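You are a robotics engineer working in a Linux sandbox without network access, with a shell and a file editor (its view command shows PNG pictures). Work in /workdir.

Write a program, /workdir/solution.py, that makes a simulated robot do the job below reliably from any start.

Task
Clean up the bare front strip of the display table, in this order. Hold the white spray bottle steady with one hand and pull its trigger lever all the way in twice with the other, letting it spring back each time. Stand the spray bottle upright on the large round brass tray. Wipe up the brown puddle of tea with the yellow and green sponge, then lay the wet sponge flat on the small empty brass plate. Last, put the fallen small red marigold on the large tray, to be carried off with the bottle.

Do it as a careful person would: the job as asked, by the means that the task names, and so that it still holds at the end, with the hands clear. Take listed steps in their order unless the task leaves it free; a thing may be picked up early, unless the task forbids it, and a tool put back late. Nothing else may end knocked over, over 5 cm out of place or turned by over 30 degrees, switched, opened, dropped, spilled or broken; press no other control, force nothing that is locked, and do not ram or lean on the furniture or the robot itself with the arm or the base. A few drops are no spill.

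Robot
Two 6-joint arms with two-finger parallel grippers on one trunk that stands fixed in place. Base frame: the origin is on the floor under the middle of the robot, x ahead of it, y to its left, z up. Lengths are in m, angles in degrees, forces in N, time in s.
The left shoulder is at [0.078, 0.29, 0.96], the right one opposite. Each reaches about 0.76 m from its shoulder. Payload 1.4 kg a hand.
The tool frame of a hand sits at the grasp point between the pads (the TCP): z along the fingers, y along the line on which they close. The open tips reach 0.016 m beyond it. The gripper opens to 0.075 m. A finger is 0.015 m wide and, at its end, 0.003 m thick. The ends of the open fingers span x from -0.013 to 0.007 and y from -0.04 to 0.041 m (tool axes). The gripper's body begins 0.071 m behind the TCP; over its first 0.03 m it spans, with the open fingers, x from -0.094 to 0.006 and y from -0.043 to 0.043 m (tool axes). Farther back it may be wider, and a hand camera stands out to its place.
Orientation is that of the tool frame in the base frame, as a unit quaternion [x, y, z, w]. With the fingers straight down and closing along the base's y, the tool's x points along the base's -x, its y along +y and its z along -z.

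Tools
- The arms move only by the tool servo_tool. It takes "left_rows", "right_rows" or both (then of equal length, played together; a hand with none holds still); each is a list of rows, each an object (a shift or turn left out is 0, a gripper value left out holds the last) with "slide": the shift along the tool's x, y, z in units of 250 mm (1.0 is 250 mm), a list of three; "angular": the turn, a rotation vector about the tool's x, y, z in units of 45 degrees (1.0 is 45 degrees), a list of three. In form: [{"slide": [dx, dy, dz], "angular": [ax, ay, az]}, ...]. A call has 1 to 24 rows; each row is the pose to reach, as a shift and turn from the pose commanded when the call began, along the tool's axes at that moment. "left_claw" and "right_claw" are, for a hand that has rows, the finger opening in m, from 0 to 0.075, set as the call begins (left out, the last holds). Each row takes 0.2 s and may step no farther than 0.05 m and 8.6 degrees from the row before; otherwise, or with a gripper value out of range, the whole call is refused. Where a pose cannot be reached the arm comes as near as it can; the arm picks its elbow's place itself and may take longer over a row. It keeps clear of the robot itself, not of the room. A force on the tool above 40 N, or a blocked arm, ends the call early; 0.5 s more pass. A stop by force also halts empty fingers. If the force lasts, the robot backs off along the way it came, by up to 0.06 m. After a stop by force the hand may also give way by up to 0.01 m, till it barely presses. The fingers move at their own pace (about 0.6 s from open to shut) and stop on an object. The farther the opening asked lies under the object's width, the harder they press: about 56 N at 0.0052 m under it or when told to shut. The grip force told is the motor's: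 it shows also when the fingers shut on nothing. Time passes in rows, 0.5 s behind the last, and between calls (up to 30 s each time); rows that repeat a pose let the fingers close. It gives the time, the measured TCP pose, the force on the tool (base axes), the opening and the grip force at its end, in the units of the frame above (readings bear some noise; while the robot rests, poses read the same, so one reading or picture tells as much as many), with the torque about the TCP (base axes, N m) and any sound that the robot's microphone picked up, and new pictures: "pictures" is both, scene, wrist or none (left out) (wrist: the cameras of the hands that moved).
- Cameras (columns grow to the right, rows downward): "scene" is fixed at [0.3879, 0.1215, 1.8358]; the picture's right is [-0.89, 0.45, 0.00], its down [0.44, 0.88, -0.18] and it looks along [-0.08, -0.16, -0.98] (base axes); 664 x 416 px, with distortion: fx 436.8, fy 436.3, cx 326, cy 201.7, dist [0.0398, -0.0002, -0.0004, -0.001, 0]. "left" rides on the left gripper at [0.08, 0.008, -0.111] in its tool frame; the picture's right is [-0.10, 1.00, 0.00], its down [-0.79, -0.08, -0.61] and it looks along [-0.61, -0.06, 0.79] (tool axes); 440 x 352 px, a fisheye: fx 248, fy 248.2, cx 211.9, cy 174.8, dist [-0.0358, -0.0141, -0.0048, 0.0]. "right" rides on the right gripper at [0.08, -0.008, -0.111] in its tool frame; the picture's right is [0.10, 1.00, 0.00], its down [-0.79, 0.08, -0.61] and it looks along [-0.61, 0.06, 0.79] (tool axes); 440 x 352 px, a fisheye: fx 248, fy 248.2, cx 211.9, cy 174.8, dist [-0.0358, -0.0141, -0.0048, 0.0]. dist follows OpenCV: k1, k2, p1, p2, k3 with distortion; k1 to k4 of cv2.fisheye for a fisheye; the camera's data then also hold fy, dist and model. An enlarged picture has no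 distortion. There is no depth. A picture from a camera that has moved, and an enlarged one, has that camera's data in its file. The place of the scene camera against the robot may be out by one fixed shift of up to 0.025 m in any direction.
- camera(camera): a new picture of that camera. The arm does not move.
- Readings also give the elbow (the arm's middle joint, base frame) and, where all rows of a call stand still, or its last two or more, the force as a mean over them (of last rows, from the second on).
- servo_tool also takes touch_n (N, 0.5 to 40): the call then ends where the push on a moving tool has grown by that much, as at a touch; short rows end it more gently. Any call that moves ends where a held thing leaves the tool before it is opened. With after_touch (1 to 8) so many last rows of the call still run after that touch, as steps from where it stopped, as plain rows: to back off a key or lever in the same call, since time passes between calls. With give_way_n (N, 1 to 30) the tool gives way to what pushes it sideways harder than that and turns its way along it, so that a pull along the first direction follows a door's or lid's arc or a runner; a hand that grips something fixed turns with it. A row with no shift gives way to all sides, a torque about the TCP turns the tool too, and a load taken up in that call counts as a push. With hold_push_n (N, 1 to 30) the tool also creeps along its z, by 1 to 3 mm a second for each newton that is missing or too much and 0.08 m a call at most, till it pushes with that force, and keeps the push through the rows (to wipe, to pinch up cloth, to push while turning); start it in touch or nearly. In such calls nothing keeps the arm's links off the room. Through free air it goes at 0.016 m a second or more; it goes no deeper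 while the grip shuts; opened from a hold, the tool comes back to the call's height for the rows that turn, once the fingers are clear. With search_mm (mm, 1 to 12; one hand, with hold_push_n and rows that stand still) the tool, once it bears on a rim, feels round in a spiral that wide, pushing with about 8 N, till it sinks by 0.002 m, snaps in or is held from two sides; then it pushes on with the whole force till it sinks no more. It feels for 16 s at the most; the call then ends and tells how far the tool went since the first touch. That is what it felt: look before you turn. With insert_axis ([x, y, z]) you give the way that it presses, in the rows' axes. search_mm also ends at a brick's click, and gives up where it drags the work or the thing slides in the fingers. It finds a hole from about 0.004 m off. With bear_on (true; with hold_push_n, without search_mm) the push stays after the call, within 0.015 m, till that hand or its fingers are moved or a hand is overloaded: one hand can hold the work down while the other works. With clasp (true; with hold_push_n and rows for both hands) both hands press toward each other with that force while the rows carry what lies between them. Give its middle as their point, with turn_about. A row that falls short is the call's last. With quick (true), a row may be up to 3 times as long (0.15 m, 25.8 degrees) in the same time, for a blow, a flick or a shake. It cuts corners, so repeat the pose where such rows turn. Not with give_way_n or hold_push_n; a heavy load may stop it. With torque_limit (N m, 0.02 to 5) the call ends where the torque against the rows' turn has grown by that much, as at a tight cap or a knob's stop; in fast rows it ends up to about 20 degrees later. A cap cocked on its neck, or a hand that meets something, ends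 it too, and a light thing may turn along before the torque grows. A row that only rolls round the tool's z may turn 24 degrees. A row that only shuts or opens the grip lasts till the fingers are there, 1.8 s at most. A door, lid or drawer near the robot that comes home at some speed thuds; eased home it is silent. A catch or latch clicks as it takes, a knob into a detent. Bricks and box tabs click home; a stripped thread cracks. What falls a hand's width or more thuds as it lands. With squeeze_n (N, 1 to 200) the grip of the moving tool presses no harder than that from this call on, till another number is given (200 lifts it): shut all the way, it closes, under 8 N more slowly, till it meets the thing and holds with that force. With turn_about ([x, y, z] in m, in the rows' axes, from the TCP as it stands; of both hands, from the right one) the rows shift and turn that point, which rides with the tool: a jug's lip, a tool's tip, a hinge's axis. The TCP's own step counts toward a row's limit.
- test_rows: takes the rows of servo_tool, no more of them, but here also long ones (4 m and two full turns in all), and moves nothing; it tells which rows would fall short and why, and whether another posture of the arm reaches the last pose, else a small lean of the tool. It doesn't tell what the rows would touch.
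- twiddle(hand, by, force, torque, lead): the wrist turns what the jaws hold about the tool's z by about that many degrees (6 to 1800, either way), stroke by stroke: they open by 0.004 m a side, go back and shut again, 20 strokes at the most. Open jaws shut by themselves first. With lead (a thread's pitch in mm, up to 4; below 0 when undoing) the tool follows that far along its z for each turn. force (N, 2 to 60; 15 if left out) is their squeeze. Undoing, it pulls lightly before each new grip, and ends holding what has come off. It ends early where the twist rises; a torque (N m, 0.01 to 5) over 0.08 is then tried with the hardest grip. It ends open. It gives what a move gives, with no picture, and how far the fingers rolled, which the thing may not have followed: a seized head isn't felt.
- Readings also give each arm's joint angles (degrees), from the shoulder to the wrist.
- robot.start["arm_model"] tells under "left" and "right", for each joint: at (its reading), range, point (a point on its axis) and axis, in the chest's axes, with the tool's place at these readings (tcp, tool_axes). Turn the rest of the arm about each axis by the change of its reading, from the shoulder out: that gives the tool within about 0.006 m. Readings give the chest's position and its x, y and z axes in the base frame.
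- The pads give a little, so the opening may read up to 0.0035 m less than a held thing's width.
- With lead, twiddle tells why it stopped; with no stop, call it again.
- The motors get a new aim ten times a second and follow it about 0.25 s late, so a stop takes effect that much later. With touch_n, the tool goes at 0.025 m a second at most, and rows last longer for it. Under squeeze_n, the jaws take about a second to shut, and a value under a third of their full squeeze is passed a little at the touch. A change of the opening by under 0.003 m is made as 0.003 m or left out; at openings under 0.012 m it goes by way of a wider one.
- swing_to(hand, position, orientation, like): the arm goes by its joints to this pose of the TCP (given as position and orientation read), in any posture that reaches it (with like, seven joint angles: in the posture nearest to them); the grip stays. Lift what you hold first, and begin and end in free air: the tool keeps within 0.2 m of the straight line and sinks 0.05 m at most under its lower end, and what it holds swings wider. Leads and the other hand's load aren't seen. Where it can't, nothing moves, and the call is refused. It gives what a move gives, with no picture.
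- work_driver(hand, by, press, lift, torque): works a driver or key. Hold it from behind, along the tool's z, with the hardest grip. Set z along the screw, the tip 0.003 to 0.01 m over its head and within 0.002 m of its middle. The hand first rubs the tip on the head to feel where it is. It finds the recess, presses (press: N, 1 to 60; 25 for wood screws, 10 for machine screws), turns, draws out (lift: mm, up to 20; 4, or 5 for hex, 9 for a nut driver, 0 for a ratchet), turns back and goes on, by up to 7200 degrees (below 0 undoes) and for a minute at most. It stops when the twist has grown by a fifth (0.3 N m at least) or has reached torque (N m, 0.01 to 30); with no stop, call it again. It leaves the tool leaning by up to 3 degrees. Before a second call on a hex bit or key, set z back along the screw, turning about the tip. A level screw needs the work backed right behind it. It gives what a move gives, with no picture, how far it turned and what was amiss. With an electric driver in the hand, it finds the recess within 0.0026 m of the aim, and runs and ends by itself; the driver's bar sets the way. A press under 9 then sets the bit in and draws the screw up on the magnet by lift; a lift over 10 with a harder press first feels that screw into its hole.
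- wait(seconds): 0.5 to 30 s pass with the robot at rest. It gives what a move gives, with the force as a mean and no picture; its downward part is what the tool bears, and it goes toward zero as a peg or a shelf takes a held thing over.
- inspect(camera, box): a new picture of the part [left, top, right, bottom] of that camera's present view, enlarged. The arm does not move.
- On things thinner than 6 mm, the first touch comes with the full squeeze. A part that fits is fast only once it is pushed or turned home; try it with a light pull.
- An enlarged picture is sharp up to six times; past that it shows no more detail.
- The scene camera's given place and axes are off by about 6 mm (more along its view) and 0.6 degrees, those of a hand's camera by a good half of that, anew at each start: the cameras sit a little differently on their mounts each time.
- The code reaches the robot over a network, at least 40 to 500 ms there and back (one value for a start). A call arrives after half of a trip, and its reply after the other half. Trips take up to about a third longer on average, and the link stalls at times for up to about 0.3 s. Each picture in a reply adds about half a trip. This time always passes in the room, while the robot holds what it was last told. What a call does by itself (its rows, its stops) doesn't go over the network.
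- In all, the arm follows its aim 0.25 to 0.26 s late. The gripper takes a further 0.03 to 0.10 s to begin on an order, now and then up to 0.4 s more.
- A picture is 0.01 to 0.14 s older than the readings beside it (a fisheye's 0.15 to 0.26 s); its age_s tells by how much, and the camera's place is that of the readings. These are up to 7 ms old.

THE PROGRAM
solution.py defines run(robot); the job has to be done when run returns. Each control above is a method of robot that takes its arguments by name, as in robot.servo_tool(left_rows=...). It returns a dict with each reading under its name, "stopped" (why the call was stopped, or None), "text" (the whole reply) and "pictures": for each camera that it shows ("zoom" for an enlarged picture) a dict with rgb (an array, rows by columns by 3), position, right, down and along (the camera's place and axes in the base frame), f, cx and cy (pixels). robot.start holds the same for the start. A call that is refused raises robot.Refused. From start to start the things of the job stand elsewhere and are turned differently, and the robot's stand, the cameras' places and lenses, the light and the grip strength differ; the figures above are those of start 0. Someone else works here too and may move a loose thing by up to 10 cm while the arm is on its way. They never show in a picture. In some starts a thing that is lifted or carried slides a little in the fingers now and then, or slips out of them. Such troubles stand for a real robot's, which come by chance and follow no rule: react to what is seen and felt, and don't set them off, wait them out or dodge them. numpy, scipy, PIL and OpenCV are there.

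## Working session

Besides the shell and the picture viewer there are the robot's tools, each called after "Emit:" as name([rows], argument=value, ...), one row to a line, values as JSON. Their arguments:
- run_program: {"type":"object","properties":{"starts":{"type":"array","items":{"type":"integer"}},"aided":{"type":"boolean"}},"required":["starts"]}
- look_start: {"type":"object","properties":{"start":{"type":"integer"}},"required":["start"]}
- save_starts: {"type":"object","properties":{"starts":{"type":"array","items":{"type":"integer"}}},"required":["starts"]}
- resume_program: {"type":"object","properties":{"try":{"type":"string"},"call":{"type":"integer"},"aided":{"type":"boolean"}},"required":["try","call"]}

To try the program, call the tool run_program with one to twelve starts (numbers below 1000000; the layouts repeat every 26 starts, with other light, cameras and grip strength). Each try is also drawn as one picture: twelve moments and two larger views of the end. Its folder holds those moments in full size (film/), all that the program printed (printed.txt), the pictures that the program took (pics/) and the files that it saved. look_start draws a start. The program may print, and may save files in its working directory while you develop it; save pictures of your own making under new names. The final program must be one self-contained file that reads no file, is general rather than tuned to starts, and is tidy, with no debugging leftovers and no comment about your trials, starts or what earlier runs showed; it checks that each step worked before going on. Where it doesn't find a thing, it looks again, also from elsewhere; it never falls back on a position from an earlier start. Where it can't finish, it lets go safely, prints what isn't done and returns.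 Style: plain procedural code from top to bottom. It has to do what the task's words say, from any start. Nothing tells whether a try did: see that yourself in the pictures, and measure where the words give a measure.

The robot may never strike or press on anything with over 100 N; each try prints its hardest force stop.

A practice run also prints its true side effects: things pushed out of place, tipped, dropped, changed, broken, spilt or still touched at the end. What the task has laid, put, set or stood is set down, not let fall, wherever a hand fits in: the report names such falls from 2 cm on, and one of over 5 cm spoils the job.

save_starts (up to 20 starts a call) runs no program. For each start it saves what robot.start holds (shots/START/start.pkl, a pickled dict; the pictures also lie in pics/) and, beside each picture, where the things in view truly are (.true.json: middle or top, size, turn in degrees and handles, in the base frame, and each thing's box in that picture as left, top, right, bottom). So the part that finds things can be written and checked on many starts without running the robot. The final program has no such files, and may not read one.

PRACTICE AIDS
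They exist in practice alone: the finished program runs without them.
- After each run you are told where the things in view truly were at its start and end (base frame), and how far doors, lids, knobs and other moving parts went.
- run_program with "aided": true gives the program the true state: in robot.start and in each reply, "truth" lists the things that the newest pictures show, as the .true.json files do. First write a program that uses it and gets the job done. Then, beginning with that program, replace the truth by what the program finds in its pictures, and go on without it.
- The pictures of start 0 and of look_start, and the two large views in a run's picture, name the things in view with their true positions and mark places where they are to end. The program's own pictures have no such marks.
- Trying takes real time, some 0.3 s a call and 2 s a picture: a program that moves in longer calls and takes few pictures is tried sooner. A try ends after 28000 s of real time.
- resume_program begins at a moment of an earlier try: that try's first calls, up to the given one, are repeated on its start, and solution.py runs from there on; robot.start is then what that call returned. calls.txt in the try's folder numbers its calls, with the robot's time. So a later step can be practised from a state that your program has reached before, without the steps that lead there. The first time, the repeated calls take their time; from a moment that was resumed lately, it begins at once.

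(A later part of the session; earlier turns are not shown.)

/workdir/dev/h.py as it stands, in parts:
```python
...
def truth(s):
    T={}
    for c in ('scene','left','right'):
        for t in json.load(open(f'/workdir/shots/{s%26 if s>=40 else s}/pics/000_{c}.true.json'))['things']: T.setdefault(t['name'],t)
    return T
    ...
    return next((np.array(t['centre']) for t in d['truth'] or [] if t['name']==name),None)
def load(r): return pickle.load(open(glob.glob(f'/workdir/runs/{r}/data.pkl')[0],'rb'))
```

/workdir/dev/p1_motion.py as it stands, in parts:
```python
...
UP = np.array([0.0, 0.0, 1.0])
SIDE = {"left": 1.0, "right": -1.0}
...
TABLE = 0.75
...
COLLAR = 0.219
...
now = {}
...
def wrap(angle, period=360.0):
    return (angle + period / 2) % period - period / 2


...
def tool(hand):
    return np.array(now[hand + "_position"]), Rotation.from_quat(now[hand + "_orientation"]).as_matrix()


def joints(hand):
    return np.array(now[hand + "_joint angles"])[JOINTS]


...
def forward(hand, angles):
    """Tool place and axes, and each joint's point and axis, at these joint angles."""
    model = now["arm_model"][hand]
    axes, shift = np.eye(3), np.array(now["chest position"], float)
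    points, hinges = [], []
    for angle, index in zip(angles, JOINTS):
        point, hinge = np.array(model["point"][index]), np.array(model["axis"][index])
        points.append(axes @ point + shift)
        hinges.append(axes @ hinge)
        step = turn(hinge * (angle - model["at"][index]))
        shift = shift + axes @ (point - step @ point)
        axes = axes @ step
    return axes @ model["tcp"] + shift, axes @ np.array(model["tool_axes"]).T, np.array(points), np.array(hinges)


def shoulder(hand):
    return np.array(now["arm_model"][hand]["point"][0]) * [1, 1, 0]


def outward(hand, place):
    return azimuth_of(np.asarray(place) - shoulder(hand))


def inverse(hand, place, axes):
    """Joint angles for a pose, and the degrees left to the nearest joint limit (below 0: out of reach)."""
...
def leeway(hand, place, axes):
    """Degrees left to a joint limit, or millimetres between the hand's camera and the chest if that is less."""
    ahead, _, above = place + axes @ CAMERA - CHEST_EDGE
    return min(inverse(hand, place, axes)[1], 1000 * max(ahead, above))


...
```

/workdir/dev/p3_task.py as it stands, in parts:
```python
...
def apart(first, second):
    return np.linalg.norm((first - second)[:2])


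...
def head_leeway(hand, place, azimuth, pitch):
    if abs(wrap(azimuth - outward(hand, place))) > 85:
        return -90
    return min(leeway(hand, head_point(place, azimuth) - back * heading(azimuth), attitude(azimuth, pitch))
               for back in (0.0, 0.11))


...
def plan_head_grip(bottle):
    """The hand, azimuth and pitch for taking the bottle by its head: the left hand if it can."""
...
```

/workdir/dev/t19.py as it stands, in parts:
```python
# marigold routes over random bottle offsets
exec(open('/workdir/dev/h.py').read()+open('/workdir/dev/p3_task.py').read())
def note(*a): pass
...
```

```bash
cd /workdir && head -75 runs/026_start141/log.txt | sed 's/ err \[[^]]*\]//; s/  */ /g' | cut -c1-260
```

```text
1 fold_to<park l n17 at [0.1522 0.4946 1.0721] sag [3 4 2] az 64.3 p 59.9 r 0.2 F [2.4, 1.5, 1.5] gap 0.0749 0.0
2 fold_to<park r n11 at [ 0.1479 -0.4892 1.0721] sag [-1 1 2] az -64.9 p 59.7 r -0.3 F [1.6, -0.7, 2.7] gap 0.0749 0.0
3 look<search camera scene T:spray [0.583, -0.057, 0.885] y-178.0 t0 z0.75 trig -0.0
 # search find_cloth scene {place=[0.626 0. 0.75 ]}
4 look<get_ready camera scene T:spray [0.583, -0.057, 0.885] y-178.0 t0 z0.75 trig -0.0
5 look<search camera scene T:spray [0.583, -0.057, 0.885] y-178.0 t0 z0.75 trig -0.0
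6 look<find_bottle camera scene T:spray [0.583, -0.057, 0.885] y-178.0 t0 z0.75 trig -0.0
 # candidate {place=[ 0.5701 -0.0612 0.969 ] yaw=1.715 lean=[0. 0.] match=(0.8596 0.9037)}
 # search <lambda> scene {place=[ 0.5701 -0.0612 0.969 ] yaw=1.715 lean=[0. 0.] match=(0.8596 0.9037)}
8 look<search camera scene T:spray [0.583, -0.057, 0.885] y-178.0 t0 z0.75 trig -0.0
 # search find_tray scene {place=[0.4785 0.3606 0.7701] yaw=-1.781e-05 lean=[0. 0.] match=0.8432}
 # plan (left 1.715 25)
9 fold_to<reach l n24 at [ 0.4182 -0.0438 1.0288] sag [0 2 2] az -5.2 p 30.4 r 3.5 F [-2.9, 8.1, -3.2] gap 0.0749 0.0
10 fold_to<reach l n3 at [ 0.4494 -0.0628 1.0106] sag [1 2 3] az 2.0 p 25.2 r -0.1 F [-2.8, 3.8, -0.6] gap 0.0749 0.1
11 look<take_bottle camera scene T:spray [0.583, -0.057, 0.885] y-178.0 t0 z0.75 trig -0.0
12 look<find_bottle camera scene T:spray [0.583, -0.057, 0.885] y-178.0 t0 z0.75 trig -0.0
 # candidate {place=[ 0.5701 -0.0611 0.969 ] yaw=1.704 lean=[0. 0.] match=(0.8581 0.9085)}
14 look<bottle_near camera left T:spray [0.583, -0.057, 0.885] y-178.0 t0 z0.75 trig -0.0
 # bottle_near left {place=[ 0.5694 -0.0748 0.999 ] yaw=0.5727 lean=[-7.1 -0.4] match=(0.8022 0.7499)}
16 settle<take_bottle l n4 at [ 0.4927 -0.0793 1.0412] sag [2 0 6] az 1.8 p 24.1 r -6.5 F [-2.5, 2.7, -1.6] gap 0.0749 0.1
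17 settle<take_bottle l n1 at [ 0.4918 -0.0781 1.0373] sag [ 1 -1 5] az 1.8 p 24.9 r -5.7 F [-6.8, 10.6, -4.2] gap 0.0749 0.1
18 look<bottle_near camera left T:spray [0.583, -0.057, 0.885] y-178.0 t0 z0.75 trig -0.0
 # bottle_near left {place=[ 0.5834 -0.0754 0.9971] yaw=0.5947 lean=[-7.6 -0. ] match=(0.8081 0.8637)}
20 settle<take_bottle l n7 at [ 0.5923 -0.0757 1.0432] sag [ 2 -1 12] az 2.1 p 24.1 r -7.1 F [-10.4, 9.0, -3.3] gap 0.0749 0.0
21 settle<take_bottle l n1 at [ 0.5935 -0.0767 1.0451] sag [ 4 -3 21] az 1.2 p 23.6 r -7.1 F [4.8, -6.5, 5.8] gap 0.0749 0.0
22 settle<take_bottle l n1 at [ 0.5886 -0.0732 1.0049] sag [ 1 0 -10] az 1.7 p 28.0 r -3.0 F [8.3, -7.9, 1.6] gap 0.0749 0.1
23 settle<take_bottle l n3 at [ 0.5872 -0.0714 1.0141] sag [ -3 3 -32] az 1.8 p 27.7 r -3.4 F [6.5, -7.1, 1.9] gap 0.0749 0.0 STOP stopped in row 3 (left hand): the force on the tool passed its limit at 40 N (the readings are from after the stop); the commande
24 grip<let_go l n5 at [ 0.5883 -0.0724 1.0123] sag [ 1 -1 -2] az 1.7 p 27.6 r -3.6 F [9.7, -8.8, 2.4] gap 0.0749 0.1
25 let_go<take_bottle l n4 at [ 0.5297 -0.0728 1.0153] sag [2 0 1] az 1.7 p 27.7 r -3.3 F [8.0, -8.7, 2.6] gap 0.0749 0.0
26 fold_to<park l n24 at [0.1941 0.4627 1.0592] sag [ -1 2 -11] az 49.3 p 59.8 r -2.2 F [2.8, 1.8, 1.9] gap 0.0749 0.1
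27 fold_to<park l n2 at [0.1467 0.4914 1.0596] sag [ -2 1 -10] az 64.8 p 60.1 r -2.1 F [4.0, 2.3, 3.3] gap 0.0749 0.0
28 look<search camera scene T:spray [0.583, -0.057, 0.885] y-178.0 t0 z0.75 trig -0.0
29 look<find_bottle camera scene T:spray [0.583, -0.057, 0.885] y-178.0 t0 z0.75 trig -0.0
 # candidate {place=[ 0.5702 -0.0612 0.969 ] yaw=1.694 lean=[0. 0.] match=(0.8591 0.9334)}
 # search <lambda> scene {place=[ 0.5702 -0.0612 0.969 ] yaw=1.694 lean=[0. 0.] match=(0.8591 0.9334)}
31 look<search camera scene T:spray [0.583, -0.057, 0.885] y-178.0 t0 z0.75 trig -0.0
 # search find_tray scene {place=[0.4785 0.3606 0.7701] yaw=1.368e-06 lean=[0. 0.] match=0.8314}
 # plan (left 1.694 25)
32 fold_to<reach l n24 at [0.3317 0.0175 1.0637] sag [0 3 4] az -25.6 p 44.0 r 6.8 F [-2.9, 5.9, -4.2] gap 0.0749 0.0
33 fold_to<reach l n6 at [ 0.4489 -0.0618 1.0116] sag [1 3 4] az 1.6 p 25.3 r -0.3 F [-1.7, 4.2, -0.1] gap 0.0749 0.1
34 look<take_bottle camera scene T:spray [0.583, -0.057, 0.885] y-178.0 t0 z0.75 trig -0.0
35 look<find_bottle camera scene T:spray [0.583, -0.057, 0.885] y-178.0 t0 z0.75 trig -0.0
 # candidate {place=[ 0.5702 -0.0611 0.969 ] yaw=1.714 lean=[0. 0.] match=(0.8588 0.9221)}
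37 look<bottle_near camera left T:spray [0.583, -0.057, 0.885] y-178.0 t0 z0.75 trig -0.0
 # bottle_near left {place=[ 0.5714 -0.0752 0.9998] yaw=1.018 lean=[-6.9 -0.1] match=(0.7901 0.7516)}
39 settle<take_bottle l n4 at [ 0.4935 -0.08 1.0422] sag [0 1 7] az 1.9 p 24.2 r -6.6 F [-5.4, 7.4, -3.0] gap 0.0749 0.0
40 settle<take_bottle l n1 at [ 0.4942 -0.0782 1.0383] sag [-1 0 6] az 2.0 p 24.7 r -5.9 F [-5.5, 8.4, -3.8] gap 0.0749 0.1
41 look<bottle_near camera left T:spray [0.583, -0.057, 0.885] y-178.0 t0 z0.75 trig -0.0
 # bottle_near left {place=[ 0.585 -0.0755 0.9965] yaw=0.3776 lean=[-7.4 0.2] match=(0.8115 0.8728)}
43 settle<take_bottle l n7 at [ 0.5928 -0.076 1.0422] sag [-1 -1 13] az 1.7 p 24.2 r -7.3 F [-10.9, 10.0, -3.5] gap 0.0749 0.2
44 settle<take_bottle l n1 at [ 0.5945 -0.0775 1.0655] sag [ 1 -3 43] az 1.2 p 21.6 r -8.7 F [-7.7, 7.5, -0.5] gap 0.0749 0.1
45 settle<take_bottle l n2 at [ 0.5899 -0.0757 1.0268] sag [ -4 1 -24] az 2.3 p 25.1 r -4.6 F [-3.9, 3.7, -3.5] gap 0.0749 0.0 STOP stopped in row 2 (left hand): the force on the tool passed its limit at 40 N (the readings are from after the stop); the command
46 grip<take_bottle l n6 at [ 0.5833 -0.0736 0.9863] sag [ -7 2 -40] az 2.0 p 29.5 r -0.6 F [10.9, -11.3, 2.4] gap 0.0641 0.0 STOP stopped in row 1 (left hand): the force on the tool passed its limit at 40 N (the readings are from after the stop); the commande
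47 grip<let_go l n5 at [ 0.5844 -0.0746 0.9953] sag [ 1 -1 9] az 1.9 p 28.4 r -1.5 F [1.5, -1.3, -0.8] gap 0.0749 0.0
48 let_go<take_bottle l n5 at [ 0.4843 -0.0754 0.9933] sag [1 1 7] az 1.7 p 28.9 r -0.5 F [6.9, -9.1, 1.8] gap 0.0749 0.1
49 fold_to<park l n24 at [0.1701 0.4773 1.0602] sag [ -4 1 -10] az 56.7 p 59.8 r -1.4 F [1.5, 0.4, 3.8] gap 0.0749 0.1
50 fold_to<park l n1 at [0.1448 0.4906 1.0578] sag [ -4 0 -12] az 64.9 p 60.3 r -1.8 F [2.1, 1.9, 3.5] gap 0.0749 0.0
51 look<search camera scene T:spray [0.583, -0.057, 0.885] y-178.0 t0 z0.75 trig -0.0
52 look<find_bottle camera scene T:spray [0.583, -0.057, 0.885] y-178.0 t0 z0.75 trig -0.0
 # candidate {place=[ 0.5702 -0.0611 0.969 ] yaw=1.768 lean=[0. 0.] match=(0.8603 0.9337)}
 # search <lambda> scene {place=[ 0.5702 -0.0611 0.969 ] yaw=1.768 lean=[0. 0.] match=(0.8603 0.9337)}
54 look<search camera scene T:spray [0.583, -0.057, 0.885] y-178.0 t0 z0.75 trig -0.0
 # search find_tray scene {place=[0.4785 0.3606 0.7701] yaw=-3.222e-06 lean=[0. 0.] match=0.8306}
 # plan (left 1.768 25)
55 fold_to<reach l n24 at [0.3325 0.0185 1.0631] sag [1 4 4] az -25.3 p 44.0 r 6.5 F [0.7, 0.9, -0.3] gap 0.0749 0.1
56 fold_to<reach l n6 at [ 0.451 -0.0637 1.0179] sag [ 3 1 10] az 2.1 p 25.0 r -1.2 F [3.3, -2.8, 2.5] gap 0.0749 0.0
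57 look<take_bottle camera scene T:spray [0.583, -0.057, 0.885] y-178.0 t0 z0.75 trig -0.0
58 look<find_bottle camera scene T:spray [0.583, -0.057, 0.885] y-178.0 t0 z0.75 trig -0.0
 # candidate {place=[ 0.5702 -0.0611 0.969 ] yaw=1.839 lean=[0. 0.] match=(0.8585 0.9207)}
60 look<bottle_near camera left T:spray [0.583, -0.057, 0.885] y-178.0 t0 z0.75 trig -0.0
 # bottle_near left {place=[ 0.5763 -0.0766 0.9999] yaw=1.36 lean=[-7.1 -0.2] match=(0.8232 0.7863)}
62 settle<take_bottle l n4 at [ 0.4985 -0.0799 1.0383] sag [2 0 9] az 1.9 p 24.4 r -5.9 F [-5.5, 6.9, -3.2] gap 0.0749 0.1
63 look<bottle_near camera left T:spray [0.583, -0.057, 0.885] y-178.0 t0 z0.75 trig -0.0
 # bottle_near left {place=[ 0.5838 -0.0757 0.9963] yaw=0.1976 lean=[-7.5 0.2] match=(0.8175 0.865)}
65 settle<take_bottle l n7 at [ 0.5909 -0.0756 1.0486] sag [ 1 0 23] az 1.7 p 23.5 r -7.3 F [-8.4, 7.8, -3.3] gap 0.0749 0.0
```

View /workdir/runs/026_start141/film.png

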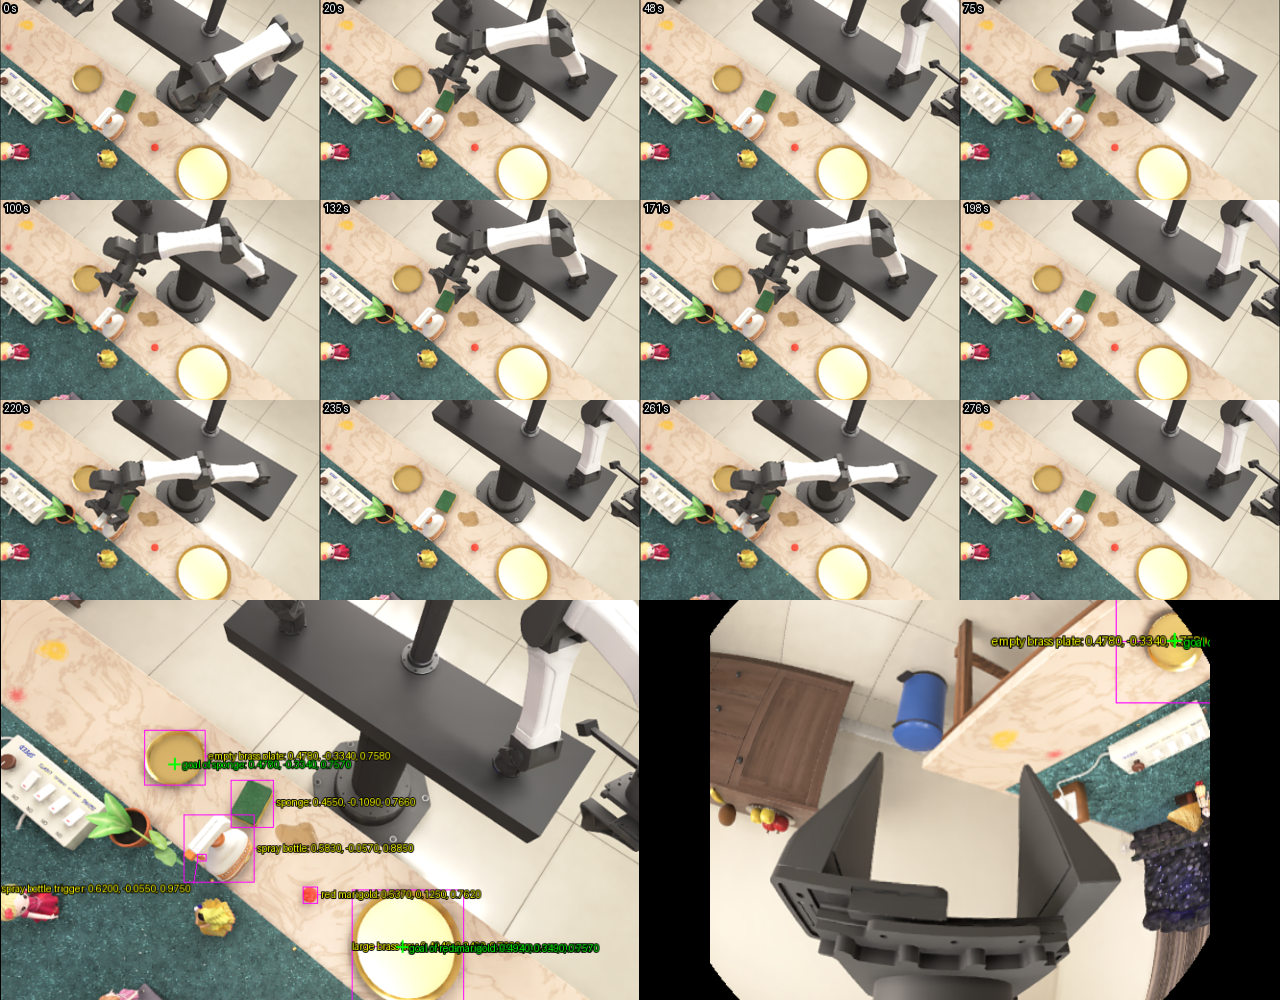

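```bash
cd /workdir && grep "take_bottle l\|bottle_near left" runs/026_start141/log.txt | grep -v "let_go" | sed -n '14,60p' | sed 's/ err \[[^]]*\]//; s/  */ /g; s/settle<take_bottle//; s/gap 0.07.. ...//' | cut -c1-135; echo; for r in 022_start115 024_start115; do grep "take_bottle l\|bottle_near left" runs/$r/log.txt | head -12 | sed 's/ err \[[^]]*\]//; s/  */ /g; s/settle<take_bottle//; s/gap 0.07.. ...//' | cut -c1-135; echo; done
```

```text
44  l n1 at [ 0.5945 -0.0775 1.0655] sag [ 1 -3 43] az 1.2 p 21.6 r -8.7 F [-7.7, 7.5, -0.5] 
45  l n2 at [ 0.5899 -0.0757 1.0268] sag [ -4 1 -24] az 2.3 p 25.1 r -4.6 F [-3.9, 3.7, -3.5]  STOP stopped in row 2 (left hand): the f
46 grip<take_bottle l n6 at [ 0.5833 -0.0736 0.9863] sag [ -7 2 -40] az 2.0 p 29.5 r -0.6 F [10.9, -11.3, 2.4] gap 0.0641 0.0 STOP stop
 # bottle_near left {place=[ 0.5763 -0.0766 0.9999] yaw=1.36 lean=[-7.1 -0.2] match=(0.8232 0.7863)}
62  l n4 at [ 0.4985 -0.0799 1.0383] sag [2 0 9] az 1.9 p 24.4 r -5.9 F [-5.5, 6.9, -3.2] 
 # bottle_near left {place=[ 0.5838 -0.0757 0.9963] yaw=0.1976 lean=[-7.5 0.2] match=(0.8175 0.865)}
65  l n7 at [ 0.5909 -0.0756 1.0486] sag [ 1 0 23] az 1.7 p 23.5 r -7.3 F [-8.4, 7.8, -3.3] 
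66  l n1 at [ 0.5921 -0.0795 1.0535] sag [ 1 -3 41] az 1.9 p 22.7 r -7.7 F [-21.4, 18.8, -6.0] 
67  l n2 at [ 0.586 -0.0765 1.0185] sag [ -6 2 -21] az 2.7 p 26.0 r -3.9 F [2.9, -3.3, 0.7]  STOP stopped in row 1 (left hand): the for
68 grip<take_bottle l n6 at [ 0.5841 -0.077 1.0034] sag [ -2 -1 -15] az 2.4 p 27.7 r -2.8 F [9.0, -8.7, 1.2] gap 0.0331 57.2
 # bottle_near left {place=[ 0.5707 -0.0746 1.0003] yaw=0.4517 lean=[-6.9 -0.7] match=(0.8035 0.7589)}
84  l n4 at [ 0.4929 -0.078 1.0434] sag [0 0 9] az 1.3 p 23.9 r -5.9 F [-6.1, 6.6, -3.8] 
85  l n1 at [ 0.4944 -0.0769 1.0413] sag [ 1 -1 11] az 0.9 p 24.7 r -6.1 F [0.3, -0.2, 2.3] 
86  l n1 at [ 0.4933 -0.0765 1.0373] sag [ 0 -1 9] az 1.2 p 25.3 r -5.9 F [-0.6, 0.5, 0.0] 
87  l n1 at [ 0.4944 -0.0768 1.038 ] sag [ 1 -2 8] az 1.1 p 25.0 r -6.2 F [-0.6, -1.2, 2.0] 
 # bottle_near left {place=[ 0.5836 -0.0746 0.9979] yaw=0.4284 lean=[-7.8 -0.1] match=(0.8015 0.865)}
90  l n7 at [ 0.5906 -0.0734 1.0454] sag [ 0 -1 16] az 1.1 p 23.7 r -7.3 F [-3.2, 2.6, -1.6] 
91  l n1 at [ 0.5934 -0.0749 1.0349] sag [ 2 -1 14] az 1.3 p 24.7 r -6.1 F [-10.6, 9.8, -3.9] 
92  l n1 at [ 0.5884 -0.0708 1.0112] sag [ -1 3 -11] az 1.4 p 28.0 r -3.1 F [-4.1, 3.6, -2.7] 
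93  l n2 at [ 0.583 -0.0681 0.9925] sag [-10 9 -56] az 1.5 p 30.5 r -0.9 F [-10.6, 10.6, -6.8]  STOP stopped in row 1 (left hand): the 
 # bottle_near left {place=[ 0.575 -0.076 1.0001] yaw=0.2423 lean=[-6.8 -0.7] match=(0.8226 0.77)}
109  l n4 at [ 0.4966 -0.0793 1.0416] sag [ 2 1 11] az 1.3 p 23.9 r -6.2 F [-5.8, 6.6, -3.4] 
110  l n1 at [ 0.4982 -0.0775 1.0394] sag [ 2 1 11] az 0.9 p 25.0 r -5.9 F [-0.6, -2.2, 0.3] 
 # bottle_near left {place=[ 0.5826 -0.0748 0.9976] yaw=0.4647 lean=[-7.9 -0.3] match=(0.8081 0.8585)}
113  l n7 at [ 0.5921 -0.0765 1.0416] sag [ 4 -1 16] az 1.1 p 24.1 r -7.0 F [-10.5, 10.3, -3.3] 
114  l n1 at [ 0.5897 -0.0741 1.0243] sag [3 0 4] az 1.2 p 26.1 r -5.0 F [-4.0, 4.1, -2.3] 
115  l n1 at [ 0.5894 -0.0747 1.0404] sag [2 0 7] az 1.1 p 24.9 r -6.0 F [-21.7, 22.1, -12.0] 
116  l n1 at [ 0.5877 -0.0733 1.0053] sag [ -1 1 -24] az 1.4 p 28.2 r -3.1 F [10.5, -10.7, 3.2] 
 # bottle_near left {place=[ 0.5707 -0.0746 1.0002] yaw=0.3999 lean=[-6.7 -0.5] match=(0.7972 0.7565)}
132  l n4 at [ 0.4942 -0.08 1.0443] sag [ 1 -3 10] az 1.3 p 23.6 r -6.3 F [-1.6, 1.0, -0.3] 
133  l n1 at [ 0.4937 -0.0769 1.0399] sag [ 1 -3 11] az 1.1 p 25.0 r -5.9 F [1.5, -1.1, 0.6] 
 # bottle_near left {place=[ 0.5837 -0.0753 0.9973] yaw=0.5156 lean=[-7.9 0.1] match=(0.7972 0.8715)}
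136  l n7 at [ 0.5928 -0.0765 1.0413] sag [ 2 -4 16] az 1.3 p 24.1 r -7.1 F [-3.1, 2.0, -1.3] 
137  l n1 at [ 0.5895 -0.074 1.0298] sag [ 0 -3 9] az 1.1 p 25.7 r -5.4 F [-10.3, 9.3, -4.7] 
138  l n1 at [ 0.5917 -0.0752 1.0303] sag [ 0 -3 3] az 1.0 p 25.4 r -5.3 F [-19.7, 18.0, -12.2] 
139  l n1 at [ 0.5873 -0.0717 1.0164] sag [ -5 0 -17] az 1.4 p 27.6 r -3.7 F [-3.8, 4.2, -3.1] 
 # bottle_near left {place=[ 0.5696 -0.0745 1.0001] yaw=0.03414 lean=[-6.6 -0.4] match=(0.783 0.7498)}
155  l n4 at [ 0.4909 -0.0792 1.0429] sag [1 0 8] az 1.4 p 24.0 r -6.2 F [-7.6, 9.3, -3.6] 
156  l n1 at [ 0.4926 -0.0778 1.0409] sag [ 1 -2 10] az 1.1 p 24.8 r -6.2 F [-4.5, 5.0, -2.2] 
157  l n1 at [ 0.493 -0.0762 1.0371] sag [ 2 -2 8] az 1.2 p 25.1 r -6.0 F [-1.4, 1.0, 0.2] 
158  l n1 at [ 0.4929 -0.0761 1.0374] sag [ 2 -2 6] az 1.2 p 25.1 r -6.0 F [1.0, -1.4, 1.1] 
 # bottle_near left {place=[ 0.5846 -0.0749 0.9981] yaw=0.5638 lean=[-7.8 0.1] match=(0.7971 0.8648)}
161  l n7 at [ 0.5923 -0.0748 1.0509] sag [ 2 -2 20] az 1.2 p 22.9 r -7.4 F [-6.5, 5.9, -2.1] 
162  l n1 at [ 0.5924 -0.0757 1.0487] sag [ 1 -3 32] az 0.8 p 23.8 r -7.1 F [-8.1, 4.5, 1.4] 
163  l n2 at [ 0.5846 -0.0697 0.992 ] sag [ -7 5 -46] az 1.5 p 29.8 r -0.9 F [-6.6, 4.3, -8.0]  STOP stopped in row 2 (left hand): the 

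 # bottle_near left {place=[ 0.57 -0.0747 1.0039] yaw=1.034 lean=[-6.2 -2.5] match=(0.8633 0.7522)}
16  l n3 at [ 0.4935 -0.0688 1.043 ] sag [0 2 6] az -4.5 p 23.9 r -5.8 F [-3.7, 5.4, -2.7] 
 # bottle_near left {place=[ 0.5423 -0.0723 1.0081] yaw=3.795 lean=[ -9.3 -12. ] match=(0.7872 0.6711)}
 # bottle_near left {place=[ 0.5686 -0.0734 1.004 ] yaw=3.407 lean=[-6.8 -2.2] match=(0.8373 0.7258)}
32  l n3 at [ 0.4928 -0.0673 1.0444] sag [5 5 6] az -4.1 p 24.3 r -6.1 F [-4.9, 5.4, -2.2] 
 # bottle_near left {place=[ 0.5434 -0.0755 1.0094] yaw=1.752 lean=[ -9.6 -12.4] match=(0.7906 0.6776)}
 # bottle_near left {place=[ 0.5689 -0.0738 1.0039] yaw=3.005 lean=[-6.5 -1.2] match=(0.8304 0.749)}
48  l n3 at [ 0.4928 -0.0695 1.0471] sag [-1 2 7] az -4.5 p 23.9 r -5.8 F [-4.9, 6.3, -3.0] 
49  l n1 at [ 0.4937 -0.0671 1.0433] sag [0 2 8] az -4.1 p 24.9 r -6.6 F [-3.6, 2.7, -1.7] 
 # bottle_near left {place=[ 0.5422 -0.0733 1.0098] yaw=2.259 lean=[ -9.4 -12.9] match=(0.7839 0.6638)}
 # bottle_near left {place=[ 0.5684 -0.0744 1.0036] yaw=2.571 lean=[-6.5 -1.7] match=(0.8467 0.7426)}
65  l n3 at [ 0.4913 -0.0697 1.043 ] sag [2 3 8] az -4.3 p 24.5 r -6.0 F [-5.6, 6.2, -3.0] 

 # bottle_near left {place=[ 0.5747 -0.0764 1.0048] yaw=1.892 lean=[-8.1 -2.1] match=(0.8773 0.8221)}
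16  l n3 at [ 0.4995 -0.0696 1.0446] sag [1 3 5] az -4.5 p 23.9 r -6.3 F [-5.6, 7.5, -3.6] 
 # bottle_near left {place=[ 0.5834 -0.0767 1.0004] yaw=0.1392 lean=[-7.3 -1.3] match=(0.858 0.8828)}
19  l n7 at [ 0.596 -0.0798 1.051 ] sag [ 5 -1 16] az -4.4 p 23.8 r -7.2 F [-5.2, 3.1, -1.5] 
20  l n1 at [ 0.5886 -0.0745 1.0059] sag [ 3 2 -17] az -4.4 p 28.6 r -3.2 F [8.5, -8.2, 3.0] 
21  l n3 at [ 0.5921 -0.0759 1.052 ] sag [ 3 2 -4] az -4.9 p 23.7 r -6.8 F [-8.4, 6.8, -3.6] 
22  l n1 at [ 0.5922 -0.0767 1.0424] sag [ 4 2 -1] az -4.7 p 24.1 r -6.4 F [7.1, -5.4, 2.8] 
23 grip<take_bottle l n6 at [ 0.5938 -0.0752 1.041 ] sag [ 6 4 -3] az -4.3 p 24.0 r -6.6 F [1.1, -2.0, -0.3] gap 0.0238 57.2
```

```bash
cd /workdir && python3 - <<'EOF'
import re,glob,numpy as np
# largest vertical sag in free-air approach moves of each run, with the radius from the shoulder
rows=[]
for f in sorted(glob.glob('runs/02[1-6]_*/log.txt')):
    best=(0,None)
    for l in open(f):
        m=re.match(r'\d+ settle<(take_bottle|pull_trigger) (\w) n\d+ at \[(.*?)\] err.*sag \[(.*?)\]',l)
        if m:
            at=np.array(m[3].split(),float); sag=np.array(m[4].split(),float)
            r=np.hypot(at[0]-.078,at[1]-(.29 if m[2]=='l' else -.29))
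            if abs(sag[2])>abs(best[0]): best=(sag[2],round(r,3),m[1],m[2])
    rows.append((abs(best[0]),f[5:17],best))
for r in sorted(rows,reverse=True)[:14]: print(r[1:])
EOF
```

```text
('026_start141', (np.float64(-56.0), np.float64(0.619), 'take_bottle', 'l'))
('024_start115', (np.float64(-17.0), np.float64(0.627), 'take_bottle', 'l'))
('026_start146', (np.float64(-15.0), np.float64(0.512), 'pull_trigger', 'r'))
('023_start127', (np.float64(-15.0), np.float64(0.481), 'pull_trigger', 'r'))
('026_start143', (np.float64(14.0), np.float64(0.602), 'take_bottle', 'l'))
('024_start134', (np.float64(14.0), np.float64(0.635), 'take_bottle', 'l'))
('021_start14/', (np.float64(14.0), np.float64(0.607), 'take_bottle', 'l'))
('026_start144', (np.float64(13.0), np.float64(0.607), 'take_bottle', 'l'))
('026_start131', (np.float64(-13.0), np.float64(0.564), 'take_bottle', 'l'))
('022_start115', (np.float64(13.0), np.float64(0.601), 'take_bottle', 'l'))
('021_start113', (np.float64(-12.0), np.float64(0.657), 'take_bottle', 'l'))
('026_start140', (np.float64(-11.0), np.float64(0.605), 'take_bottle', 'l'))
('024_start137', (np.float64(-11.0), np.float64(0.521), 'pull_trigger', 'r'))
('023_start123', (np.float64(11.0), np.float64(0.566), 'take_bottle', 'l'))
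```

```bash
cd /workdir && cat > dev/x_osc.py <<'EOF'

def trial(robot):
    def show(tag):
        print(tag, now["time_s"], np.round(tool("left")[0], 4), np.round(joints("left"), 1), now["left_contact_force"], now.get("stopped"))
    show("start")
    print("ik", np.round(inverse("left", *tool("left"))[0], 1), leeway("left", *tool("left")))
    for k in range(14):
        now.update(robot.wait(seconds=0.5))
        show("wait")
    robot.camera(camera="left")
    for k in range(3):
        now.update(robot.wait(seconds=3))
        show("wait3")
EOF
dev/mk.sh 026_start141 dev/x_osc.py; sed -n 18,24p runs/026_start141/calls.txt
```

```text
18 26.9 s camera
19 27.6 s inspect
20 30.2 s servo_tool
21 31.4 s servo_tool
22 32.5 s servo_tool
23 34.1 s servo_tool
24 36.1 s servo_tool
```

Emit:
resume_program(try="026_start141", call=20)

```text
start 141: the program ran to its end; ended at 63 s after 18 calls; force stops 0; side effects: sponge was laid on the spill, not wiped over it; picture: runs/027_start141/film.png
truly, at the start (base frame, m): spray bottle middle [0.583, -0.057, 0.885], turned -178.0 degrees; spray bottle trigger middle [0.62, -0.055, 0.975], turned to -0.0 degrees (shut 0.0, open 20.0); large brass tray middle [0.494, 0.349, 0.76], turned -172.0 degrees; sponge middle [0.455, -0.109, 0.766]; empty brass plate middle [0.478, -0.334, 0.758], turned 114.0 degrees; red marigold middle [0.537, 0.125, 0.762], turned 38.0 degrees
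truly, at the end (base frame, m): spray bottle middle [0.583, -0.057, 0.885], turned -178.0 degrees; spray bottle trigger middle [0.62, -0.055, 0.975], turned to -0.0 degrees (shut 0.0, open 20.0); large brass tray middle [0.494, 0.349, 0.76], turned -172.0 degrees; sponge middle [0.455, -0.109, 0.766]; empty brass plate middle [0.478, -0.334, 0.758], turned 114.0 degrees; red marigold middle [0.537, 0.125, 0.762], turned 38.0 degrees; yellow sari doll middle [0.697, 0.001, 0.841], turned 90.0 degrees; small potted plant middle [0.678, -0.214, 0.825], turned -90.0 degrees; rose-frocked doll rider middle [0.906, -0.022, 0.868], turned to -0.0 degrees (shut -70.0, open 70.0); blue-frocked doll rider middle [0.906, 0.059, 0.868], turned to -0.0 degrees (shut -70.0, open 70.0); umbrella ride canopy middle [0.962, 0.019, 1.041], turned to -0.0 degrees (shut 0.0, open 360.0); blonde doll's right arm middle [0.902, -0.266, 0.851], turned to 61.5 degrees (shut 0.0, open 130.0); swing switch middle [0.724, -0.385, 0.802], turned to -0.0 degrees (shut 0.0, open 24.0); blonde doll middle [0.897, -0.303, 0.842], turned -126.0 degrees; blonde doll's left arm middle [0.882, -0.319, 0.841], turned to 6.0 degrees (shut 0.0, open 130.0); black-hatted doll rider middle [0.983, 0.084, 0.884], turned to 0.0 degrees (shut -70.0, open 70.0)
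truly, parts that move: spray bottle trigger turns from 0 (shut) to 20 (open) degrees: -0 at the start, -0 to -0 on the way, -0 at the end; rose-frocked doll rider turns from -70 (shut) to 70 (open) degrees: -0 at the start, -0 to -0 on the way, -0 at the end; swing switch turns from 0 (shut) to 24 (open) degrees: -0 at the start, -0 to -0 on the way, -0 at the end; blue-frocked doll rider turns from -70 (shut) to 70 (open) degrees: -0 at the start, -0 to -0 on the way, -0 at the end; umbrella ride canopy turns from 0 (shut) to 360 (open) degrees: -0 at the start, -0 to -0 on the way, -0 at the end; blonde doll's right arm turns from 0 (shut) to 130 (open) degrees: 61.5 at the start, 61.5 to 61.5 on the way, 61.5 at the end; floral-frocked doll rider turns from -70 (shut) to 70 (open) degrees: -0 at the start, -0 to -0 on the way, -0 at the end; blonde doll's left arm turns from 0 (shut) to 130 (open) degrees: 6 at the start, 6 to 6 on the way, 6 at the end
start 30.2 [ 0.5924 -0.0757  1.0431] [ 42.6  56.4  28.1  36.3 127.2  27.7] [-10.5, 9.3, -3.4] None
ik [ 42.6  56.6  27.9  36.4 127.2  27.7] 1.4590863244475063
wait 31.6 [ 0.5911 -0.0748  1.0366] [ 42.6  56.   29.8  36.  126.8  27.5] [-9.4, 7.4, -3.6] None
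wait 33.1 [ 0.5883 -0.0722  1.018 ] [ 42.6  56.   32.5  36.  126.8  27.5] [-24.9, 23.8, -15.2] None
wait 34.5 [ 0.5884 -0.0721  1.0181] [ 42.5  56.   32.4  36.  126.8  27.5] [-26.2, 23.8, -14.0] None
wait 35.9 [ 0.5885 -0.0721  1.018 ] [ 42.5  56.   32.4  36.  126.8  27.5] [-25.7, 23.7, -13.6] None
wait 37.3 [ 0.5885 -0.072   1.0179] [ 42.5  56.   32.4  36.  126.8  27.5] [-24.7, 23.8, -14.0] None
wait 38.7 [ 0.5886 -0.0719  1.0177] [ 42.5  56.   32.4  36.  126.8  27.5] [-24.8, 23.2, -13.1] None
wait 40.1 [ 0.5886 -0.0719  1.0176] [ 42.5  56.1  32.4  36.  126.8  27.5] [-24.9, 23.7, -13.5] None
wait 41.6 [ 0.5887 -0.0719  1.017 ] [ 42.5  56.1  32.4  36.  126.8  27.5] [-25.1, 23.1, -13.5] None
wait 43.0 [ 0.5888 -0.0719  1.0169] [ 42.5  56.1  32.4  36.  126.8  27.5] [-23.6, 24.0, -13.5] None
wait 44.4 [ 0.5888 -0.0718  1.0168] [ 42.5  56.1  32.4  36.1 126.8  27.5] [-24.9, 23.8, -13.4] None
wait 45.9 [ 0.5889 -0.0718  1.0166] [ 42.5  56.1  32.4  36.1 126.8  27.5] [-25.1, 24.3, -13.9] None
wait 47.3 [ 0.5889 -0.0718  1.0165] [ 42.5  56.1  32.4  36.1 126.8  27.5] [-25.2, 24.3, -13.8] None
wait 48.7 [ 0.5888 -0.0715  1.0165] [ 42.5  56.1  32.4  36.1 126.8  27.5] [-24.9, 23.0, -13.6] None
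wait 50.1 [ 0.5888 -0.0715  1.0164] [ 42.5  56.1  32.4  36.1 126.8  27.5] [-24.3, 23.3, -14.5] None
wait3 54.6 [ 0.5889 -0.0714  1.016 ] [ 42.5  56.2  32.4  36.1 126.8  27.5] [-24.0, 23.1, -13.0] None
wait3 58.5 [ 0.5891 -0.0714  1.0155] [ 42.5  56.2  32.4  36.1 126.7  27.5] [-24.1, 23.7, -13.9] None
wait3 62.4 [ 0.5891 -0.0713  1.0152] [ 42.4  56.2  32.4  36.1 126.7  27.5] [-24.6, 23.6, -13.6] None
```

```bash
cd /workdir && cat > dev/t27.py <<'EOF'
exec(open('/workdir/dev/h.py').read())
rows=[]
for f in sorted(glob.glob('runs/02[1-6]_*/data.pkl')):
    D=pickle.load(open(f,'rb')); now['arm_model']=pickle.load(open(f.replace('data','arm'),'rb'))
    log=open(f.replace('data.pkl','log.txt')).read()
    plans=re.findall(r'# plan \((\w+) (\S+) (\d+)\)',log)
    best={}
    for d in D:
        for h in SIDE:
            e=d['now'][h+'_joint angles'][3]
            who=d['tag'].split()[-1]
            if e<50: best[who+'/'+h[0]]=min(e,best.get(who+'/'+h[0],99))
    if best: rows.append((min(best.values()),f[5:17],best,plans[:2]))
for r in sorted(rows): print(r[1],r[2],r[3])
EOF
python3 dev/t27.py | cut -c1-230
```

```text
022_start114 {'take_bottle/l': 30.0, 'find_bottle/l': 31.7, 'bottle_near/l': 31.7} [('left', '-95.88', '15')]
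022_start118 {'take_bottle/l': 35.0, 'take_from_table/l': 33.2} [('left', '-89.45', '25')]
026_start144 {'take_bottle/l': 35.4, 'find_bottle/l': 35.4, 'bottle_near/l': 35.4} [('left', '-95.24', '15')]
021_start113 {'wipe/r': 44.3, 'take_from_table/l': 35.5} [('right', '27.84', '25'), ('left', '-20.28', '15')]
026_start139 {'take_from_table/l': 37.2} [('right', '27.92', '25'), ('left', '-20.6', '15')]
023_start125 {'take_bottle/l': 39.0} [('left', '-71.9', '25')]
024_start115 {'take_bottle/l': 40.9} [('left', '-4.617', '25')]
024_start130 {'take_bottle/l': 41.0} [('left', '-96.46', '15')]
021_start14/ {'take_bottle/l': 41.1, 'find_bottle/l': 41.1, 'bottle_near/l': 41.1} [('left', '-95.08', '15')]
024_start137 {'take_bottle/l': 44.7} [('left', '13.01', '25')]
023_start122 {'take_from_table/l': 45.7} [('left', '-20.48', '25')]
021_start112 {'take_bottle/l': 47.3} [('left', '17.33', '25')]
023_start128 {'take_from_table/l': 48.1} [('right', '16.65', '25'), ('left', '-28.14', '15')]
```

```bash
cd /workdir && cat > dev/t28.py <<'EOF'
exec(open('/workdir/dev/h.py').read()+open('/workdir/dev/p3_task.py').read())
def note(*a): pass
S=pickle.load(open('/workdir/shots/0/start.pkl','rb'));now.update(S)
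for s in range(26):
    T=truth(s); b=dict(place=np.r_[T['spray bottle']['centre'][:2],TABLE+COLLAR],yaw=T['spray bottle']['yaw']+180)
    plan=plan_head_grip(b)
    out=f"{s} r={apart(b['place'],shoulder('left')):.2f} {plan[0][0]} sk{wrap(plan[1]-b['yaw'],180):.0f} p{plan[2]} L{head_leeway(plan[0],b['place'],*plan[1:]):.0f} lift{[int(head_leeway('left', b['place'] + 0.04 * UP, outward('left', b['place']), p)) for p in (25,15)]} |"
    for hand in SIDE:
        for pitch in (25,15):
            row=[max(head_leeway(hand,b['place'],wrap(b['yaw']+f+k),pitch) for f in (0,180) for k in (-sk,sk)) for sk in (0,12,24)]
            out+=f" {hand[0]}{pitch}:"+",".join(str(int(max(x,-9))) for x in row)
    print(out)
EOF
python3 dev/t28.py
```

```text
0 r=0.64 l sk6 p15 L12 lift[13, 23] | l25:-9,3,13 l15:4,16,22 r25:-9,23,29 r15:-9,13,20
1 r=0.56 l sk0 p25 L31 lift[29, 36] | l25:31,33,33 l15:37,38,39 r25:-9,-9,-9 r15:-9,-9,-9
2 r=0.64 l sk0 p15 L7 lift[15, 24] | l25:-9,5,14 l15:6,17,23 r25:-9,17,26 r15:-9,14,22
3 r=0.60 l sk0 p25 L19 lift[23, 30] | l25:19,23,26 l15:26,30,32 r25:-9,-9,23 r15:-9,-9,13
4 r=0.66 l sk6 p15 L9 lift[8, 19] | l25:-9,-5,8 l15:-1,13,19 r25:-9,12,27 r15:-9,13,18
5 r=0.57 l sk0 p25 L23 lift[28, 35] | l25:22,27,30 l15:25,34,36 r25:-9,11,25 r15:-9,13,19
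6 r=0.53 l sk-6 p25 L6 lift[35, 41] | l25:-9,22,30 l15:-9,14,22 r25:41,41,41 r15:30,35,38
7 r=0.61 l sk-6 p25 L10 lift[21, 28] | l25:0,14,20 l15:15,23,28 r25:27,27,26 r15:33,34,33
8 r=0.56 l sk0 p25 L11 lift[30, 36] | l25:11,22,28 l15:14,22,34 r25:42,40,42 r15:32,38,32
9 r=0.69 r sk0 p25 L27 lift[-13, 9] | l25:-9,-9,-9 l15:-9,-9,-9 r25:27,27,26 r15:33,34,32
10 r=0.62 r sk0 p25 L23 lift[18, 27] | l25:-9,-6,11 l15:-9,12,21 r25:22,30,34 r15:14,23,37
11 r=0.63 l sk0 p25 L10 lift[15, 24] | l25:9,16,19 l15:20,24,27 r25:28,30,31 r15:35,37,37
12 r=0.58 l sk0 p25 L18 lift[27, 34] | l25:18,25,28 l15:21,31,35 r25:44,38,36 r15:34,28,26
13 r=0.60 l sk0 p25 L20 lift[23, 30] | l25:19,24,26 l15:27,31,33 r25:-9,-9,23 r15:-9,-9,13
14 r=0.60 l sk12 p25 L7 lift[23, 30] | l25:-9,6,17 l15:-9,18,25 r25:25,32,36 r15:15,24,39
15 r=0.56 l sk0 p25 L32 lift[30, 37] | l25:31,33,34 l15:37,39,40 r25:27,37,42 r15:18,30,35
16 r=0.62 l sk0 p25 L19 lift[19, 27] | l25:18,22,23 l15:26,29,30 r25:-9,-9,-9 r15:-9,-9,-9
17 r=0.57 l sk0 p25 L28 lift[29, 35] | l25:28,31,32 l15:34,37,38 r25:30,33,35 r15:33,39,41
18 r=0.64 l sk0 p25 L17 lift[12, 22] | l25:16,18,17 l15:24,26,25 r25:23,29,32 r15:23,35,38
19 r=0.58 l sk6 p25 L10 lift[26, 33] | l25:-6,16,23 l15:5,21,30 r25:20,28,33 r15:14,23,37
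20 r=0.62 r sk0 p25 L27 lift[19, 27] | l25:-9,-9,-1 l15:-9,-9,14 r25:27,32,35 r15:22,35,40
21 r=0.62 l sk6 p25 L9 lift[18, 27] | l25:-1,13,19 l15:14,22,27 r25:-9,-9,1 r15:-9,-9,15
22 r=0.56 l sk0 p25 L31 lift[30, 37] | l25:30,33,34 l15:36,39,39 r25:-9,-9,-9 r15:-9,-9,-9
23 r=0.55 l sk0 p25 L19 lift[31, 37] | l25:19,26,31 l15:16,27,37 r25:15,27,35 r15:13,18,30
24 r=0.68 r sk0 p25 L34 lift[-9, 12] | l25:-9,-9,-9 l15:-9,-9,8 r25:33,33,31 r15:39,39,37
25 r=0.66 r sk0 p25 L35 lift[6, 19] | l25:-9,-9,-5 l15:-9,1,14 r25:35,34,32 r15:41,40,38
```

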